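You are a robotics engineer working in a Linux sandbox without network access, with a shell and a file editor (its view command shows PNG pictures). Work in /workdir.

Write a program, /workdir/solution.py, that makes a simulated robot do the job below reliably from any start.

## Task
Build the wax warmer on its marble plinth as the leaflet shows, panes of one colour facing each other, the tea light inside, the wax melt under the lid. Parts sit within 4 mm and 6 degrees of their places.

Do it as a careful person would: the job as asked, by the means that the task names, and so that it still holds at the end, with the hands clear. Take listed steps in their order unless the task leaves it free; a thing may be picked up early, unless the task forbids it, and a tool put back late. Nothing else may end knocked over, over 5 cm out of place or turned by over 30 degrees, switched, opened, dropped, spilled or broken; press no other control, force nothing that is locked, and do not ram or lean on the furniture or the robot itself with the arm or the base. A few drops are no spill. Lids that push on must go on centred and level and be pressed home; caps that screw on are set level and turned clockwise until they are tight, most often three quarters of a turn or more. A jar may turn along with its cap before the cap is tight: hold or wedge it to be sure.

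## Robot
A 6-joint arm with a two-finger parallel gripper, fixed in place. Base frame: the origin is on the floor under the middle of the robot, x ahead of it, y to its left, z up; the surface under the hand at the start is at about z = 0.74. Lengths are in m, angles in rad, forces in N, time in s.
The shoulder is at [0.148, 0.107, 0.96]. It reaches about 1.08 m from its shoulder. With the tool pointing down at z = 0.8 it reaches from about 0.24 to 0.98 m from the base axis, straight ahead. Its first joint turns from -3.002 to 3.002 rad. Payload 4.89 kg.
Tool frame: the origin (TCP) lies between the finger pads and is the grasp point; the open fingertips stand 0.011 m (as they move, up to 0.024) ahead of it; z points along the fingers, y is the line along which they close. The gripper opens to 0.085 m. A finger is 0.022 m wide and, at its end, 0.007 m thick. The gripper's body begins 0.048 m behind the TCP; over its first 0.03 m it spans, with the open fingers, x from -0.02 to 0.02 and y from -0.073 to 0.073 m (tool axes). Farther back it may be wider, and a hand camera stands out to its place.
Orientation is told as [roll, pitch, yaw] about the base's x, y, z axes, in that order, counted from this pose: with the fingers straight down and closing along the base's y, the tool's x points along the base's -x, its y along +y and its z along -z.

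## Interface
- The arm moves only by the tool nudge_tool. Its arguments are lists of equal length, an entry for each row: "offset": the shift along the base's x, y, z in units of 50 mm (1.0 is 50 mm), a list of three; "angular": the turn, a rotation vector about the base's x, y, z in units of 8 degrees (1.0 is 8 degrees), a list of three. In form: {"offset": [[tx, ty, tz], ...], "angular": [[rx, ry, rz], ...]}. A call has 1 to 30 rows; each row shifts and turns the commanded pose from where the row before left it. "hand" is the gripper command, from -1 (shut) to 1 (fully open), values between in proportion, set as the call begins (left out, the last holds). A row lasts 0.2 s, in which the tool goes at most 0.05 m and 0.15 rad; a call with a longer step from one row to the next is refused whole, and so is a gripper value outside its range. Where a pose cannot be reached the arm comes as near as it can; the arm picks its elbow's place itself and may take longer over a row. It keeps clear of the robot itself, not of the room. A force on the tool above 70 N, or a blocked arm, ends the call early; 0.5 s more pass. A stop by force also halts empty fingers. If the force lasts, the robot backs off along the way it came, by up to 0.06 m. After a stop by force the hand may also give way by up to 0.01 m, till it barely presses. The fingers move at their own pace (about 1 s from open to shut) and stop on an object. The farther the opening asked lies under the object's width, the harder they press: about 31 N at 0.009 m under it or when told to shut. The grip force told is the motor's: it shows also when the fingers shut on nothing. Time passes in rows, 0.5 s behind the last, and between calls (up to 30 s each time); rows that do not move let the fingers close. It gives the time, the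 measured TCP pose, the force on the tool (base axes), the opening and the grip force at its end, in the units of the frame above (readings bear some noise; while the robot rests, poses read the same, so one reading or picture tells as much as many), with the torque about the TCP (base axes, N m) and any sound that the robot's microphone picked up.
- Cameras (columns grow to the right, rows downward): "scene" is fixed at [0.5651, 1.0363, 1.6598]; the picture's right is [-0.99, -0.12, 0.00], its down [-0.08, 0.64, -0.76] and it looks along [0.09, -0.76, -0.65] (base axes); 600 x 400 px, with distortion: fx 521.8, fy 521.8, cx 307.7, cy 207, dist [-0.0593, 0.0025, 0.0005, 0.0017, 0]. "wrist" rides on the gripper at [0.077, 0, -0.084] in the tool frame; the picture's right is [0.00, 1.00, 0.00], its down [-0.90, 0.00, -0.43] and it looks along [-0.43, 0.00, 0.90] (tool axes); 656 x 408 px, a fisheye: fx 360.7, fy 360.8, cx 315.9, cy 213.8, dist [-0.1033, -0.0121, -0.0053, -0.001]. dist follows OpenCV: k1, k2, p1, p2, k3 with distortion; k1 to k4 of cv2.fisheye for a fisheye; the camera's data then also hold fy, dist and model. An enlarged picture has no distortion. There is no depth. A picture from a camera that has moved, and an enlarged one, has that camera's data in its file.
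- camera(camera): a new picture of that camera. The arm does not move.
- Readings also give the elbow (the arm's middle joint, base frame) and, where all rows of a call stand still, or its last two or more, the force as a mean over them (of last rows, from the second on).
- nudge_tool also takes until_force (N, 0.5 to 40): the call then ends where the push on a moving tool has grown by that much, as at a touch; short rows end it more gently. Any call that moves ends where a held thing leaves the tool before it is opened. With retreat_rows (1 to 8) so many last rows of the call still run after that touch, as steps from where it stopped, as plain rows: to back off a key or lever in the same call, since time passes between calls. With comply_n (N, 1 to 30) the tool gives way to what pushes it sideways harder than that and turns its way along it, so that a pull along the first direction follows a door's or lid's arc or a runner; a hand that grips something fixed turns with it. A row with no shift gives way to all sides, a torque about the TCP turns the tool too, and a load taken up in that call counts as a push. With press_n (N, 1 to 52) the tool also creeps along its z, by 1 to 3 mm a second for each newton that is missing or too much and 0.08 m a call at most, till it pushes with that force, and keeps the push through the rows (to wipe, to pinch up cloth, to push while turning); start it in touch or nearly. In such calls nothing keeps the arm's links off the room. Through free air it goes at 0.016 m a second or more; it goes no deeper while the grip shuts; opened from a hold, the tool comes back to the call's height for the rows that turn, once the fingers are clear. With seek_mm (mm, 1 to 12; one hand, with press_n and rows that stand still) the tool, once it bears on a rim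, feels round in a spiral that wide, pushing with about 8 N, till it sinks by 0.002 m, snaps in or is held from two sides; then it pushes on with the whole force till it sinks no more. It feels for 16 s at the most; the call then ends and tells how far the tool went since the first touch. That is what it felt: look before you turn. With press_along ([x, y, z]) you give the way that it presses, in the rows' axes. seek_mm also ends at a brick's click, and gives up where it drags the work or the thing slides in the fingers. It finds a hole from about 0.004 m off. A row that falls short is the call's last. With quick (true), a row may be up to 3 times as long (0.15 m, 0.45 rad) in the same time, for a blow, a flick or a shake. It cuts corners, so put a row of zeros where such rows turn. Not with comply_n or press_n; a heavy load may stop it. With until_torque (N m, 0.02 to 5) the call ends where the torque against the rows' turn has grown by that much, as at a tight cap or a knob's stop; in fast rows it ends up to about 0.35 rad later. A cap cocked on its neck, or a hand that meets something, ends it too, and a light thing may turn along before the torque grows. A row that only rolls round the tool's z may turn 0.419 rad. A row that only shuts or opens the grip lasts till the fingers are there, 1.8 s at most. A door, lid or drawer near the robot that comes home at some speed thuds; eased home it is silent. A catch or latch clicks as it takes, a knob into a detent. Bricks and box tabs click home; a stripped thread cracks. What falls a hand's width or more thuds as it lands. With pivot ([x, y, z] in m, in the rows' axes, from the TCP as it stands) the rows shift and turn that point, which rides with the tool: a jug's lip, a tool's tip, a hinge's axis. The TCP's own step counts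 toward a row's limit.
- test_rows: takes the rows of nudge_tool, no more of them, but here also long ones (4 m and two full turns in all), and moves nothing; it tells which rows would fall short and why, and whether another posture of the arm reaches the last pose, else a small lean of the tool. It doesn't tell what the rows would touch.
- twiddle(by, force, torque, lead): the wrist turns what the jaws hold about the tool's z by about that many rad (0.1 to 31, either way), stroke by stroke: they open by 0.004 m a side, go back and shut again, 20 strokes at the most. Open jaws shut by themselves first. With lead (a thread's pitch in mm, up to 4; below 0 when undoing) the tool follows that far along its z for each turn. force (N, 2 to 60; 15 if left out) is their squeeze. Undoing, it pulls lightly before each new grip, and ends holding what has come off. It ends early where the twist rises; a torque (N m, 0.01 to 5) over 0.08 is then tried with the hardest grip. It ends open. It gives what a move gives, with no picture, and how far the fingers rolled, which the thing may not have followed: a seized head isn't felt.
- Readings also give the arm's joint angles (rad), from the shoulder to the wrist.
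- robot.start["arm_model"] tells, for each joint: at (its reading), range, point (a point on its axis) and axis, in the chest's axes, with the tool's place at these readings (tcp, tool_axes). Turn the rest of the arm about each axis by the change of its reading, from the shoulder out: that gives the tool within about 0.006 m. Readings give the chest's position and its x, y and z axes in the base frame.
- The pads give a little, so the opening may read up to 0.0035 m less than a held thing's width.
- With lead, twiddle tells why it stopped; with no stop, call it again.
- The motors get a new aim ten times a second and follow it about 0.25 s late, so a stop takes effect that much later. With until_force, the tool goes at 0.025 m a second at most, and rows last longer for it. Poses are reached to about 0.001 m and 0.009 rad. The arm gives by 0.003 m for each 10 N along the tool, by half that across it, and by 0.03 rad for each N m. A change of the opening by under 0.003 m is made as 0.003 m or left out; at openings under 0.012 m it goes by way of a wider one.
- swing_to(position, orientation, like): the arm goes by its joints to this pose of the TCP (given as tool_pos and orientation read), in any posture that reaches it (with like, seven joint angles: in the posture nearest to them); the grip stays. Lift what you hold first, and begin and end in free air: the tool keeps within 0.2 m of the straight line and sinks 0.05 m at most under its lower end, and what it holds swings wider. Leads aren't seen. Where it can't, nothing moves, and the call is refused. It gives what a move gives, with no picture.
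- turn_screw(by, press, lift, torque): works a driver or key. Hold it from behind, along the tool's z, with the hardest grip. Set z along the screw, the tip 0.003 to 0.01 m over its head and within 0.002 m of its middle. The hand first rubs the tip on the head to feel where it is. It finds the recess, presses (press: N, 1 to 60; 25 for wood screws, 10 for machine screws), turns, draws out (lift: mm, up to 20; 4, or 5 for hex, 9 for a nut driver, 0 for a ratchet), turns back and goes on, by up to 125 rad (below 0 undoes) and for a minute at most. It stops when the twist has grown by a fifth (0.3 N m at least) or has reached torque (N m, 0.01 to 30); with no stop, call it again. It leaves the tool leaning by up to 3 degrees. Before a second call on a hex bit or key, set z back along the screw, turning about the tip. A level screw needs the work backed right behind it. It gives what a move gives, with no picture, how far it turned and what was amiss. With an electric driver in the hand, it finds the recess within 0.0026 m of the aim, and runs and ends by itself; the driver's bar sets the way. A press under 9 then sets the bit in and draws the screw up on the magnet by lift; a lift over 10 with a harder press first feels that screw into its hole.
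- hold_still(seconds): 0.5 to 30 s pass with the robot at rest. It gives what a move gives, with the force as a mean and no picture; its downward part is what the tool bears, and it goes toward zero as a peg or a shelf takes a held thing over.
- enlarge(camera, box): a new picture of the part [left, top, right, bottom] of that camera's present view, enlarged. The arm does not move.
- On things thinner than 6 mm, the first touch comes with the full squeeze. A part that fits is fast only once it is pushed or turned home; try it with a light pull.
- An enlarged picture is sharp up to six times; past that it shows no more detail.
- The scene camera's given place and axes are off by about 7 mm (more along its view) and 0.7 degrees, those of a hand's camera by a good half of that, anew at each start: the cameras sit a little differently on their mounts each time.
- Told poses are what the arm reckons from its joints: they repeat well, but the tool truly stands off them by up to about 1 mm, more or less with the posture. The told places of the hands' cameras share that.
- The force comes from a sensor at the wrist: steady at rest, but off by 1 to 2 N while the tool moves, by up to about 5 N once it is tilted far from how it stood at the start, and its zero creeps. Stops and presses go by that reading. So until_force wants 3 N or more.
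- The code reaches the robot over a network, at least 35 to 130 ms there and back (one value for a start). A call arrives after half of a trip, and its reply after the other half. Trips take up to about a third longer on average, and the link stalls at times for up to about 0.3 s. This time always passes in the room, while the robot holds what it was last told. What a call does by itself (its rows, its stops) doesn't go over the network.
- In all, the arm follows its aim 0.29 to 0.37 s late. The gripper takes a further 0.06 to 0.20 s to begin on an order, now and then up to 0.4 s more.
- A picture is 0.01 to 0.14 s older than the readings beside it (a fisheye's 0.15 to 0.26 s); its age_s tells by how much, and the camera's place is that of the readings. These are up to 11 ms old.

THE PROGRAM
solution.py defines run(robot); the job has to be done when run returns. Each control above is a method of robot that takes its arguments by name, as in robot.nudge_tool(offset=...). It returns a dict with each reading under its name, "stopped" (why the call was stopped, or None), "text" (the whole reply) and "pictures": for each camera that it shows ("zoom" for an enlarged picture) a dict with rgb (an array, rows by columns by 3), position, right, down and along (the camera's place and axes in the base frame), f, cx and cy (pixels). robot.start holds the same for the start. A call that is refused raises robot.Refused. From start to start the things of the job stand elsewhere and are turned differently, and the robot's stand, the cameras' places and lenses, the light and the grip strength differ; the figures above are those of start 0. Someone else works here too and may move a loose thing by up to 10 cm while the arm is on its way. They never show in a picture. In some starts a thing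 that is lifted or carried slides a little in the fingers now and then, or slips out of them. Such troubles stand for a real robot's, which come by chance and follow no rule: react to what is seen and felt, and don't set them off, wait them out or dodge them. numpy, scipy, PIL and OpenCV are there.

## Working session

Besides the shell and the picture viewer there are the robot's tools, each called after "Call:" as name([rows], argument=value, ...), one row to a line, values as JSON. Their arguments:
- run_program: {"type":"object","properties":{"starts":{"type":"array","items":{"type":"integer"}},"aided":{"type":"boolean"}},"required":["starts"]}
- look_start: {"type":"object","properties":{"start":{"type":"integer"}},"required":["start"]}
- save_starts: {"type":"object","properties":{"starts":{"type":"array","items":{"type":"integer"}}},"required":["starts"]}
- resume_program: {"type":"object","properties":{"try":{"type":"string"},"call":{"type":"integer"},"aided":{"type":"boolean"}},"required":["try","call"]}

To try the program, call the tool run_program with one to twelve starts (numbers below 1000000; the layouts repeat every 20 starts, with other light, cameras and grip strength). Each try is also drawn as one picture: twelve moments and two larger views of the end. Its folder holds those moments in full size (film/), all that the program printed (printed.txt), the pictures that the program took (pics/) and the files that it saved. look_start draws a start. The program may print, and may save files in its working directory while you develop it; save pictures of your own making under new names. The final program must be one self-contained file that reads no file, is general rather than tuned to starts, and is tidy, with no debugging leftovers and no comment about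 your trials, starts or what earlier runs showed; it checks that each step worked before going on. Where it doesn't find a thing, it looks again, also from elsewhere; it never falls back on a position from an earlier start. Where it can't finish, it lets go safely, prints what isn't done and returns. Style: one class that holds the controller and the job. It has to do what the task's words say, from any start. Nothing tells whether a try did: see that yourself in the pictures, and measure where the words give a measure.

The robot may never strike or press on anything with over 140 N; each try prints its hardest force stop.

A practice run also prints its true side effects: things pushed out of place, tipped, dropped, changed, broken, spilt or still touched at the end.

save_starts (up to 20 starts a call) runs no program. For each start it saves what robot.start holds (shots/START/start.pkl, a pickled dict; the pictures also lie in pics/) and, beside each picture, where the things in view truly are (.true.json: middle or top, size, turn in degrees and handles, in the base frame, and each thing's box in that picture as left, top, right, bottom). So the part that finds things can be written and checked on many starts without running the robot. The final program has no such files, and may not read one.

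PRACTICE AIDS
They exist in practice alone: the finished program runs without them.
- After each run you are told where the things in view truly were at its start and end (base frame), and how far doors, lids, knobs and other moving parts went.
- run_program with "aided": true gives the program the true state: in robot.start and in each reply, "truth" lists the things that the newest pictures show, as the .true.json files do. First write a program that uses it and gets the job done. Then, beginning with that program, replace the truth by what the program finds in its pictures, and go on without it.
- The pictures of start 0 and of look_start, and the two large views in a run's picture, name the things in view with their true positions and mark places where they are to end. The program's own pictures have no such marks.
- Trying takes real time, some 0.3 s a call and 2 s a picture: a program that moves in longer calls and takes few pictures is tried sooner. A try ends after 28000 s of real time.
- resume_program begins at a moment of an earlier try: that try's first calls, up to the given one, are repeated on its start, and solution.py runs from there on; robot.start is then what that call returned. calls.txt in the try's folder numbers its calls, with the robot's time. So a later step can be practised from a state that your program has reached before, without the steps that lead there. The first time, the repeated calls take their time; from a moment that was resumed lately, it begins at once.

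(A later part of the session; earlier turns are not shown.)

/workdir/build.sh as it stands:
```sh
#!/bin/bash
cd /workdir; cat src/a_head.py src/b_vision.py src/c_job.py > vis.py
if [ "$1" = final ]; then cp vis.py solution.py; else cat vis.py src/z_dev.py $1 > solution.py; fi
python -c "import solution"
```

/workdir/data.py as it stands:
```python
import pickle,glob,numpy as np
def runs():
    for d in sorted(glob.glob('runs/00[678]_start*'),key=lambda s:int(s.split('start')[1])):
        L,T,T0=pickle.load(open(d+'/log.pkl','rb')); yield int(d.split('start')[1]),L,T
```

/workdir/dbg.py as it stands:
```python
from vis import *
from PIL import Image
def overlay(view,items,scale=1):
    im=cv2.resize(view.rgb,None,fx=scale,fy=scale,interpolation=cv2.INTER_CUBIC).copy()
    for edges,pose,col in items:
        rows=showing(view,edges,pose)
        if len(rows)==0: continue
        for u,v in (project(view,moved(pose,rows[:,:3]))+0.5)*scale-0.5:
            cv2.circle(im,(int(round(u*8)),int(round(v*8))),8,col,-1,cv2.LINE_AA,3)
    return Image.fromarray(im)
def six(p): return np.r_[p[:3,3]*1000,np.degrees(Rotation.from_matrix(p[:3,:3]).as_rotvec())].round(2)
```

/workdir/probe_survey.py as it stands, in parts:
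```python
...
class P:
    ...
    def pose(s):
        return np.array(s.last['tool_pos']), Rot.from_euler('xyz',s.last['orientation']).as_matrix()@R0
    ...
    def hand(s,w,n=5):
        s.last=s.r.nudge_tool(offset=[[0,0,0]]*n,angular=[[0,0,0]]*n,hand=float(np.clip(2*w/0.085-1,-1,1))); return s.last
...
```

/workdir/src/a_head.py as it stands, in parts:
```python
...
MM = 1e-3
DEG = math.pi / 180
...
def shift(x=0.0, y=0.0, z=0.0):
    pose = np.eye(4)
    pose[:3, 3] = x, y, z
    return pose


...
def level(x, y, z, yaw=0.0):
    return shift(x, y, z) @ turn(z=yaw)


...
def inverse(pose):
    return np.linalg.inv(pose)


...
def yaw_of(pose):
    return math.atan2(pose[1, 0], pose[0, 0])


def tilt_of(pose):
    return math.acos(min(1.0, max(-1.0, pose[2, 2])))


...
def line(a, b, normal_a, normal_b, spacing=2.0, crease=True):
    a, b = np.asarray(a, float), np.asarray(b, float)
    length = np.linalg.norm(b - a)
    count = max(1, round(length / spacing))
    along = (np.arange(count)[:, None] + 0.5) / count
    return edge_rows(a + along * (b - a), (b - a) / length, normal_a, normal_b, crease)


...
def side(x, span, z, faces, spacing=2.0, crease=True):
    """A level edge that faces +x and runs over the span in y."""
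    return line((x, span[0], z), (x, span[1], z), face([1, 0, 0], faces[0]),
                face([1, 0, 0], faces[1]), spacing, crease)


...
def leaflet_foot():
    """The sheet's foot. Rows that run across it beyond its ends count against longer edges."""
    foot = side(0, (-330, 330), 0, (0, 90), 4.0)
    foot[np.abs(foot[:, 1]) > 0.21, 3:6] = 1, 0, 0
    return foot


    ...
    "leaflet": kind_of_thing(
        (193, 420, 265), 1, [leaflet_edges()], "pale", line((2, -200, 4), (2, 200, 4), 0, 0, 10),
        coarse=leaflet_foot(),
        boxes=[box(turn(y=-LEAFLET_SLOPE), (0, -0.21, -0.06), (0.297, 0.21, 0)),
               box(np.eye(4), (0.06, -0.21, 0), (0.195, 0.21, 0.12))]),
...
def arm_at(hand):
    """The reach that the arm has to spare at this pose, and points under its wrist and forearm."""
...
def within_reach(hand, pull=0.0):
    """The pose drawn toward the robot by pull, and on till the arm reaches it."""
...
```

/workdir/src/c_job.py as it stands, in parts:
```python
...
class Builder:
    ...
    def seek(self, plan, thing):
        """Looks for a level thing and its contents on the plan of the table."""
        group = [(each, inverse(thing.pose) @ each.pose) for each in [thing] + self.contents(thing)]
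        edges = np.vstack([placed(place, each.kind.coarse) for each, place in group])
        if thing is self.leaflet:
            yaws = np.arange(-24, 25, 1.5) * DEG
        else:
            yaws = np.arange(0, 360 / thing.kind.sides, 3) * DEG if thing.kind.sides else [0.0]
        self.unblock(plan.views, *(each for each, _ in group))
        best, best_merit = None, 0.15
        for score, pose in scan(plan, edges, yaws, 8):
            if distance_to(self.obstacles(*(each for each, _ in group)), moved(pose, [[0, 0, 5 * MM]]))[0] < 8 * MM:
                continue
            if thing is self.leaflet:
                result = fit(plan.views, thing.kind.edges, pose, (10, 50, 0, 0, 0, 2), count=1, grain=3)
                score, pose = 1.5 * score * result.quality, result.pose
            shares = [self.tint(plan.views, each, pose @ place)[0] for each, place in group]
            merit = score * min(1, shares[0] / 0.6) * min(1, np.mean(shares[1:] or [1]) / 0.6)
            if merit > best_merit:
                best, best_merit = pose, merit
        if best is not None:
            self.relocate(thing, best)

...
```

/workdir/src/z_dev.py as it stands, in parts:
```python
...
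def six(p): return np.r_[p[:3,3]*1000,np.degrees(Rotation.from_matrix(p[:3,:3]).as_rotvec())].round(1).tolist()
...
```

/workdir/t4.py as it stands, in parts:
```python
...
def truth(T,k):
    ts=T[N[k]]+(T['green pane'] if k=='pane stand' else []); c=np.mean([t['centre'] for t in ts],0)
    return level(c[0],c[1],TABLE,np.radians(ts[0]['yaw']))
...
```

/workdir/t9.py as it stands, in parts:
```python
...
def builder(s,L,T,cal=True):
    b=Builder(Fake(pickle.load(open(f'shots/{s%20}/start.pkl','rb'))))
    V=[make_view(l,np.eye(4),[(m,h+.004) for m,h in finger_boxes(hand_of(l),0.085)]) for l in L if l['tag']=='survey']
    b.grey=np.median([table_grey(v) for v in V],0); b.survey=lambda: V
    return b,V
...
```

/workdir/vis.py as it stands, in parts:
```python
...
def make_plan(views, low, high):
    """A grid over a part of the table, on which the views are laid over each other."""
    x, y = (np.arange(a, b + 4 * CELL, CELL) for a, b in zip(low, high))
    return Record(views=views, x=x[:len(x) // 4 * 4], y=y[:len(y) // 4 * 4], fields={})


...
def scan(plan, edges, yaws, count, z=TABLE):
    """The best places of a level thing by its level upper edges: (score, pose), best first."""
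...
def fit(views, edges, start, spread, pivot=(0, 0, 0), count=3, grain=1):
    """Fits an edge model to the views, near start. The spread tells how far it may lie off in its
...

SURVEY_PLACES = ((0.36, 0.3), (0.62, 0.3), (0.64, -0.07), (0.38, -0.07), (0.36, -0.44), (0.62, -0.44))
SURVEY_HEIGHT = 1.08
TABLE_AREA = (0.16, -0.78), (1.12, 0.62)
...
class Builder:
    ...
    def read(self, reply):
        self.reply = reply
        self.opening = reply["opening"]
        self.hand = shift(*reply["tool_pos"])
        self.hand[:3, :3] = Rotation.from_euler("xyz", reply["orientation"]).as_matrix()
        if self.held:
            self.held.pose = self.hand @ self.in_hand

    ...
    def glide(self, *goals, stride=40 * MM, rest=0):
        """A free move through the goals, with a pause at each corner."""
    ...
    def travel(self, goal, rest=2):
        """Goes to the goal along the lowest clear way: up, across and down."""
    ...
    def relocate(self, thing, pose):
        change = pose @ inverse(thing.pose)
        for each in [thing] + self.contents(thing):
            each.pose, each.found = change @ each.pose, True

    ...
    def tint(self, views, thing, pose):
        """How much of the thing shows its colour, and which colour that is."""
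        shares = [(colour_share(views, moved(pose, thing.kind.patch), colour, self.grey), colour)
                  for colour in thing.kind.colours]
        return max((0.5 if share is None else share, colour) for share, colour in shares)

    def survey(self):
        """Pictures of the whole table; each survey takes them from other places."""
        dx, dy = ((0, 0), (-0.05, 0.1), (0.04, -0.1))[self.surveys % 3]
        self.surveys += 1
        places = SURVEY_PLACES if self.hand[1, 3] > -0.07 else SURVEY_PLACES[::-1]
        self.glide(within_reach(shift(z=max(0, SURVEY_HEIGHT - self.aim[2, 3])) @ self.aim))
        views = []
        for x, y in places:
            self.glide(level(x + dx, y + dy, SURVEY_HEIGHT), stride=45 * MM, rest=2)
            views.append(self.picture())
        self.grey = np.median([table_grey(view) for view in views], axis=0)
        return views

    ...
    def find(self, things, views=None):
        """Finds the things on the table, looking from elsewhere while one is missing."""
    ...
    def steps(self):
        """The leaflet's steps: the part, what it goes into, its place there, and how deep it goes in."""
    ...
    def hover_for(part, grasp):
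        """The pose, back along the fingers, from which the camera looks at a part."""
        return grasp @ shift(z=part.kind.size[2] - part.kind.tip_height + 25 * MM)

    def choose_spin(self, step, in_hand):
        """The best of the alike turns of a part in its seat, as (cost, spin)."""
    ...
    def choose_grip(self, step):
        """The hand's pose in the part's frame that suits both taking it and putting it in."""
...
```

```bash
cd /workdir; python - <<'E'
s=open('src/a_head.py').read()
s=s.replace('''"pale", line((2, -200, 4), (2, 200, 4), 0, 0, 10),
        coarse=leaflet_foot(),
''','''"pale", side(-15, (-200, 200), 0, (0, 0), 10),
        coarse=leaflet_foot(),
''')
open('src/a_head.py','w').write(s)
s=open('src/c_job.py').read()
s=s.replace("((0.36, 0.3), (0.62, 0.3), (0.64, -0.07), (0.38, -0.07), (0.36, -0.44), (0.62, -0.44))","((0.38, 0.3), (0.66, 0.3), (0.71, -0.07), (0.42, -0.07), (0.38, -0.44), (0.66, -0.44))")
s=s.replace("self.glide(level(x + dx, y + dy, SURVEY_HEIGHT), stride","self.glide(within_reach(level(x + dx, y + dy, SURVEY_HEIGHT)), stride")
open('src/c_job.py','w').write(s)
E
./build.sh
cat > t11.py <<'E'
from t9 import *
# planner dry run: kinematic robot, perfect vision
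import vis
for s,L,T in runs():
    if len(sys.argv)>1 and str(s) not in sys.argv[1:]: continue
    b,V=builder(s,L,T)
    b.find([b.plinth,b.leaflet],V)
    for t in b.things:
        if t.name in N: b.relocate(t,truth(T,t.name))
    def send(steps,rest=0,**o):
        if len(steps): b.aim=b.hand=steps[-1]; b.rows+=len(steps); b.minspare=min([b.minspare]+[arm_at(p)[0] for p in steps])
        if 'hand' in o: b.opening=(o['hand']+1)*0.0425
        if b.held: b.held.pose=b.hand@b.in_hand
        return False
    b.send=send; b.rows=0; b.minspare=1; b.aim=b.hand=level(*b.plinth.pose[:2,3],0.92,-1.5)
    out=[]; t0=time.time()
    for st in b.steps():
        p=st.part
        try:
            g=b.choose_grip(st); b.travel(b.hover_for(p,p.pose@g)); b.glide(p.pose@g); b.opening=p.kind.width
            b.held,b.in_hand=p,inverse(g); o='%s %d/%d'%(p.name[:4],np.degrees(yaw_of(b.hand)),np.degrees(tilt_of(b.hand)))
            b.glide(within_reach(shift(z=12*MM+(p.host.kind.size[2]-8*MM if p.host else 10*MM))@b.aim)); p.host=None
            spin=b.choose_spin(st,b.in_hand)[1]; h=st.host.pose@st.place@spin@g
            b.travel(within_reach(shift(z=st.depth+.014)@h@shift(0 if p.kind.sides else .025))); b.glide(h); b.held=None; p.host=st.host
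            b.glide(b.hover_for(p,h)); out.append(o+'>%d'%np.degrees(yaw_of(h)))
        except RuntimeError as e:
            out.append('!!'+str(e)); b.held=None; p.host=st.host; p.pose=st.host.pose@st.place; b.aim=b.hand=level(0.5,0,1.05)
    print(s,six(b.leaflet.pose)[:2].round(),' '.join(out),b.rows,'spare %.3f'%b.minspare,round(time.time()-t0,1),flush=True)
E
python t11.py
```

```text
20 [967. -45.] cand -55/0>-1 tea  1/0>-1 post -6/0>-17 post 83/0>-17 post -6/0>-17 post -6/0>-17 pane -6/0>73 pane -6/0>73 pane -6/0>-17 pane -6/0>-17 top  0/0>-17 melt 6/0>-2 wax  0/0>-2 lid 3/0>-2 488 spare 0.004 3.7Traceback (most recent call last):
  File "/workdir/t11.py", line 7, in <module>
    b.find([b.plinth,b.leaflet],V)
    ~~~~~~^^^^^^^^^^^^^^^^^^^^^^^^
  File "/workdir/vis.py", line 935, in find
    raise RuntimeError(f"cannot find the {' or the '.join(missing)}")
RuntimeError: cannot find the leaflet
```

```bash
cd /workdir; cat > t10.py <<'E'
from t9 import *
for s,L,T in runs():
    if s not in (21,31,28,35): continue
    b,V=builder(s,L,T)
    plan=make_plan(V,*TABLE_AREA); th=b.leaflet
    print(s,T.get('leaflet',[{}])[0])
    for sc,pose in scan(plan,th.kind.coarse,np.arange(-24,25,1.5)*DEG,8):
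        r=fit(V,th.kind.edges,pose,(10,50,0,0,0,2),count=1,grain=3)
        print('   %.2f'%sc,six(pose)[[0,1,5]].round(),six(r.pose)[[0,1,5]].round(),'%.2f'%r.quality,r.points,b.tint(V,th,r.pose))
E
python t10.py
```

```text
21 {'name': 'leaflet', 'centre': [1.079, -0.078, 0.873], 'size': [0.42, 0.193, 0.265], 'yaw': -89.0, 'tilt': 0, 'foot_top_z': [0.74, 1.005]}
   0.50 [368. 292.  -2.] [366. 352.   0.] 0.38 296 (0.04395604395604396, 'pale')
   0.50 [368. 326.  -2.] [366. 391.   0.] 0.42 272 (0.04597701149425287, 'pale')
   0.49 [368. 256.  -2.] [367. 244.   0.] 0.32 333 (0.10784313725490197, 'pale')
   0.49 [368. 366.  -2.] [366. 346.   0.] 0.39 299 (0.054945054945054944, 'pale')
   0.48 [368. 400.  -2.] [366. 347.   0.] 0.38 300 (0.054945054945054944, 'pale')
   0.47 [ 368. -148.    2.] [369. -98.   0.] 0.33 357 (0.18333333333333332, 'pale')
   0.46 [368. 182.  -2.] [367. 225.   0.] 0.33 333 (0.08653846153846154, 'pale')
   0.46 [ 368. -502.    2.] [ 370. -556.   -0.] 0.26 250 (0.25333333333333335, 'pale')
28 {}
   0.54 [1024. -108.    8.] [1024. -111.    8.] 0.86 95 (1.0, 'pale')
   0.54 [410. 310.  -2.] [415. 306.  -0.] 0.32 383 (0.18269230769230768, 'pale')
   0.49 [410.  56.   2.] [415. 105.  -0.] 0.35 509 (0.15328467153284672, 'pale')
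   0.46 [414. 202.  -3.] [415. 212.  -0.] 0.31 435 (0.1826086956521739, 'pale')
   0.46 [ 408. -418.    2.] [ 407. -472.   -0.] 0.34 345 (0.34782608695652173, 'pale')
   0.45 [412. 150.  -3.] [411. 213.  -1.] 0.20 424 (0.1565217391304348, 'pale')
   0.44 [ 408. -386.    2.] [ 414. -337.   -0.] 0.37 438 (0.2909090909090909, 'pale')
   0.43 [ 408. -572.    2.] [ 407. -621.   -0.] 0.36 301 (0.35064935064935066, 'pale')
31 {'name': 'leaflet', 'centre': [1.053, -0.079, 0.873], 'size': [0.42, 0.193, 0.265], 'yaw': -89.0, 'tilt': 0, 'foot_top_z': [0.74, 1.005]}
   0.52 [362. 310.   2.] [360. 294.   0.] 0.37 321 (0.041237113402061855, 'pale')
   0.50 [362. 260.  -2.] [360. 311.   0.] 0.38 313 (0.021052631578947368, 'pale')
   0.50 [ 362. -454.   -2.] [ 361. -457.    0.] 0.46 283 (0.19318181818181818, 'pale')
   0.50 [362. 230.  -2.] [360. 294.   0.] 0.37 322 (0.041237113402061855, 'pale')
   0.49 [362.  48.  -2.] [360.  46.   0.] 0.34 375 (0.06666666666666667, 'pale')
   0.49 [362. -36.  -2.] [361. -38.   0.] 0.39 350 (0.15, 'pale')
   0.49 [362. 170.   2.] [360. 189.  -0.] 0.35 353 (0.04672897196261682, 'pale')
   0.49 [362.  -6.  -2.] [360.  36.   0.] 0.36 371 (0.075, 'pale')
35 {}
   0.50 [1038.  -38.    8.] [1037.  -42.    9.] 0.74 96 (1.0, 'pale')
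   0.46 [410. 348.  -2.] [410. 392.  -1.] 0.19 339 (0.18085106382978725, 'pale')
   0.46 [410. 388.  -2.] [410. 393.  -1.] 0.19 339 (0.18085106382978725, 'pale')
   0.45 [408. 418.  -2.] [411. 392.  -1.] 0.20 338 (0.2127659574468085, 'pale')
   0.45 [410. 372.  -2.] [410. 393.  -1.] 0.19 339 (0.19148936170212766, 'pale')
   0.45 [1044.  -80.    9.] [1037.  -42.    9.] 0.74 96 (1.0, 'pale')
   0.45 [410. 316.  -2.] [410. 379.  -1.] 0.20 351 (0.21052631578947367, 'pale')
   0.44 [410. 188.  -2.] [409. 246.   1.] 0.19 395 (0.1743119266055046, 'pale')
```

```bash
cd /workdir; python - <<'E'
s=open('src/c_job.py').read()
s=s.replace('''            yaws = np.arange(-24, 25, 1.5) * DEG
''','''            plan = make_plan(plan.views, (self.plinth.pose[0, 3], TABLE_AREA[0][1]), TABLE_AREA[1])
            yaws = np.arange(-30, 31, 1.5) * DEG
''')
open('src/c_job.py','w').write(s)
E
./build.sh; python t11.py
```

```text
20 [967. -45.] cand -55/0>-1 tea  1/0>-1 post -6/0>-17 post 83/0>-17 post -6/0>-17 post -6/0>-17 pane -6/0>73 pane -6/0>73 pane -6/0>-17 pane -6/0>-17 top  0/0>-17 melt 6/0>-2 wax  0/0>-2 lid 3/0>-2 488 spare 0.004 3.8
21 [988. -90.] cand 11/0>5 tea  5/0>5 post 16/0>5 post -73/0>5 post 16/0>5 post 16/0>5 pane -12/0>-84 pane -12/0>-84 pane -12/0>5 pane -12/0>5 top  35/0>5 melt -3/0>5 wax  -5/0>5 lid -1/0>5 489 spare 0.056 7.0
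22 [ 911. -101.] cand -6/0>4 tea  5/0>4 post 22/0>-26 post -66/0>-26 post 22/0>-26 post 22/0>-26 pane -13/0>64 pane -13/0>63 pane -13/0>-26 pane -13/0>-26 top  -33/0>-26 melt -2/0>-11 wax  -4/0>3 lid -4/0>3 466 spare 0.103 3.5
23 [747.  -2.] cand -14/0>-1 tea  28/0>-1 post 0/0>-1 post -89/0>-1 post 0/0>-1 post 0/0>-1 pane 29/0>-1 pane 29/0>-1 pane 29/0>88 pane 29/0>89 top  2/0>-1 melt 6/0>-1 wax  -2/0>-1 lid 0/0>-1 434 spare 0.062 3.4
24 [901. -79.] cand -6/0>4 tea  -7/0>4 post 23/0>4 post -66/0>4 post 23/0>4 post 23/0>4 pane -18/0>4 pane -18/0>4 pane -18/0>-85 pane -18/0>-85 top  -31/0>4 melt 1/0>4 wax  -1/0>4 lid -7/0>4 464 spare 0.077 3.5
25 [ 992. -106.] cand 3/0>2 tea  -1/0>2 post 12/0>2 post -77/0>2 post 12/0>2 post 12/0>2 pane 29/0>-87 pane 29/0>-87 pane 29/0>2 pane 29/0>2 top  -28/0>2 melt -4/0>2 wax  -6/0>2 lid -6/0>2 504 spare 0.014 3.7
26 [913. -31.] cand -50/0>-3 tea  5/0>-3 post -31/0>-3 post 58/0>-3 post -31/0>-3 post -31/0>-3 pane 6/0>87 pane 6/0>87 pane 6/0>-3 pane 6/0>-3 top  22/0>-3 melt 5/0>-3 wax  0/0>-3 lid 1/0>-3 450 spare 0.007 3.5
27 [903.  62.] cand 0/0>-2 tea  -5/0>-2 post 16/0>-2 post -73/0>-2 post 16/0>-2 post 16/0>-2 pane -7/0>-2 pane -7/0>-2 pane -7/0>87 pane -7/0>87 top  -19/0>-2 melt -6/0>-2 wax  -1/0>-2 lid -5/0>-2 447 spare 0.065 3.4
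28 [1024. -111.] cand -3/0>-5 tea  -3/0>-5 post 14/0>-5 post -75/0>-5 post 14/0>-5 post 14/0>-5 pane -1/0>85 pane -1/0>84 pane -1/0>-5 pane -1/0>-5 top  8/0>-5 melt -2/0>-5 wax  -26/8>-5 lid 7/0>-5 436 spare 0.004 3.7
29 [935. -85.] cand 0/0>-7 tea  0/0>-7 post 0/0>-7 post -89/0>-7 post 0/0>-7 post 0/0>-7 pane 17/0>-7 pane 17/0>-7 pane 17/0>82 pane 17/0>82 top  -10/0>-7 melt 5/0>-7 wax  4/0>-7 lid 4/0>-7 455 spare 0.084 3.2
30 [906. -78.] cand -5/0>-4 tea  -3/0>-4 post -6/0>-19 post 83/0>-19 post -6/0>-19 post -6/0>-19 pane -4/0>71 pane -4/0>71 pane -4/0>-19 pane -4/0>-19 top  13/0>-19 melt 30/0>-4 wax  44/0>-4 lid 7/0>-4 464 spare 0.046 4.2
31 [963. -83.] cand -4/0>4 tea  -1/0>4 post 5/0>-25 post -84/0>-25 post 5/0>-25 post 5/0>-25 pane -31/0>65 pane -31/0>65 pane -31/0>-25 pane -31/0>-25 top  4/0>-25 melt -1/0>-10 wax  -37/15>4 lid 0/0>4 479 spare 0.005 3.8
32 [973. -61.] cand -3/0>5 tea  -7/0>5 post -7/0>-9 post 83/0>-9 post -7/0>-9 post -7/0>-9 pane 19/0>81 pane 19/0>80 pane 19/0>-9 pane 19/0>-9 top  6/0>-9 melt -37/8>-9 wax  -5/0>5 lid -2/0>5 478 spare 0.004 4.2
33 [927. -36.] cand -43/0>0 tea  53/0>0 post 6/0>0 post -83/0>0 post 6/0>0 post 6/0>0 pane 13/0>-89 pane 13/0>-89 pane 13/0>0 pane 13/0>0 top  -40/0>0 melt -3/0>0 wax  3/0>0 lid -5/0>0 463 spare 0.004 8.3
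34 [955. -83.] cand 1/0>-2 tea  -3/0>-2 post 30/0>13 post -59/0>13 post 30/0>13 post 30/0>13 pane -8/0>13 pane -8/0>12 pane -8/0>-77 pane -8/0>-77 top  -25/0>13 melt -4/0>-2 wax  0/0>-2 lid 5/0>-2 451 spare 0.019 3.9
35 [1037.  -42.] cand -16/8>1 tea  -3/0>1 post 2/0>16 post -87/0>16 post 2/0>16 post 2/0>16 pane -1/0>16 pane -1/0>16 pane -1/0>-73 pane -1/0>-73 top  13/0>16 melt 6/0>1 wax  -6/0>1 lid -3/8>1 463 spare 0.005 3.7
36 [ 915. -234.] cand 40/0>-6 tea  3/0>-6 post 25/0>38 post -64/0>38 post 25/0>38 post 25/0>38 pane -13/0>38 pane -13/0>38 pane -13/0>-51 pane -13/0>-51 top  -8/0>38 melt -3/0>23 wax  -5/0>-6 lid -4/0>-6 481 spare 0.026 3.8
37 [990. -44.] cand 0/0>1 tea  -1/0>1 post -29/0>-13 post 60/0>-13 post -29/0>-13 post -29/0>-13 pane 8/0>77 pane 8/0>77 pane 8/0>-13 pane 8/0>-13 top  10/0>-13 melt 1/0>1 wax  6/0>1 lid -5/0>1 457 spare 0.045 3.6
38 [856.   9.] cand 6/0>0 tea  -4/0>0 post 2/0>0 post -87/0>0 post 2/0>0 post 2/0>0 pane 13/0>0 pane 13/0>0 pane 13/0>89 pane 13/0>89 top  -19/0>0 melt -2/0>0 wax  -34/0>0 lid 2/0>0 465 spare 0.090 4.2
39 [827. -90.] cand -4/0>5 tea  -7/0>5 post 8/0>5 post -81/0>5 post 8/0>5 post 8/0>5 pane -31/0>-84 pane -31/0>-84 pane -31/0>5 pane -31/0>5 top  -8/0>5 melt 7/0>5 wax  2/0>5 lid -5/0>5 468 spare 0.039 5.1
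```

Call:
run_program(starts=[3])

```text
start 3: the program ran to its end; ended at 666 s after 373 calls; force stops 0; side effects: none; picture: runs/010_start3/film.png
truly, at the start (base frame, m): marble plinth middle [0.583, -0.098, 0.754], turned 179.0 degrees; grooved post middle [0.612, 0.111, 0.81], turned -89.0 degrees; grooved post middle [0.613, 0.063, 0.81], turned -89.0 degrees; grooved post middle [0.66, 0.112, 0.81], turned -89.0 degrees; grooved post middle [0.661, 0.064, 0.81], turned -89.0 degrees; orange pane middle [0.511, -0.258, 0.792], turned 30.0 degrees; green pane middle [0.531, -0.293, 0.792], turned 30.0 degrees; orange pane middle [0.551, -0.327, 0.792], turned 30.0 degrees; green pane middle [0.571, -0.362, 0.792], turned 30.0 degrees; top frame middle [0.406, -0.022, 0.747], turned 2.0 degrees; candle cup middle [0.676, -0.235, 0.751], turned 150.0 degrees; cream tea light middle [0.719, -0.351, 0.747], turned -77.0 degrees; melting dish middle [0.646, -0.501, 0.753], turned -68.0 degrees; wax melt middle [0.537, -0.464, 0.749], turned 133.0 degrees; pierced lid middle [0.557, 0.308, 0.759], turned -30.0 degrees; post block middle [0.637, 0.088, 0.755], turned -89.0 degrees
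truly, at the end (base frame, m): marble plinth middle [0.583, -0.098, 0.754], turned 179.0 degrees; grooved post middle [0.538, -0.051, 0.81], turned -1.0 degrees; grooved post middle [0.536, -0.143, 0.81], turned -91.0 degrees; grooved post middle [0.63, -0.053, 0.81], turned -92.0 degrees; grooved post middle [0.628, -0.144, 0.81], turned -91.0 degrees; orange pane middle [0.582, -0.144, 0.812], turned -1.0 degrees; green pane middle [0.537, -0.096, 0.812], turned 88.0 degrees; top frame middle [0.583, -0.097, 0.863], turned -1.0 degrees; melting dish middle [0.584, -0.097, 0.875], turned -69.0 degrees; pierced lid middle [0.584, -0.097, 0.9], turned -31.0 degrees; post block middle [0.637, 0.088, 0.755], turned -89.0 degrees; pane stand middle [0.541, -0.31, 0.753], turned 30.0 degrees; leaflet middle [0.848, -0.009, 0.873], turned -93.0 degrees
NOT SEATED orange pane
```

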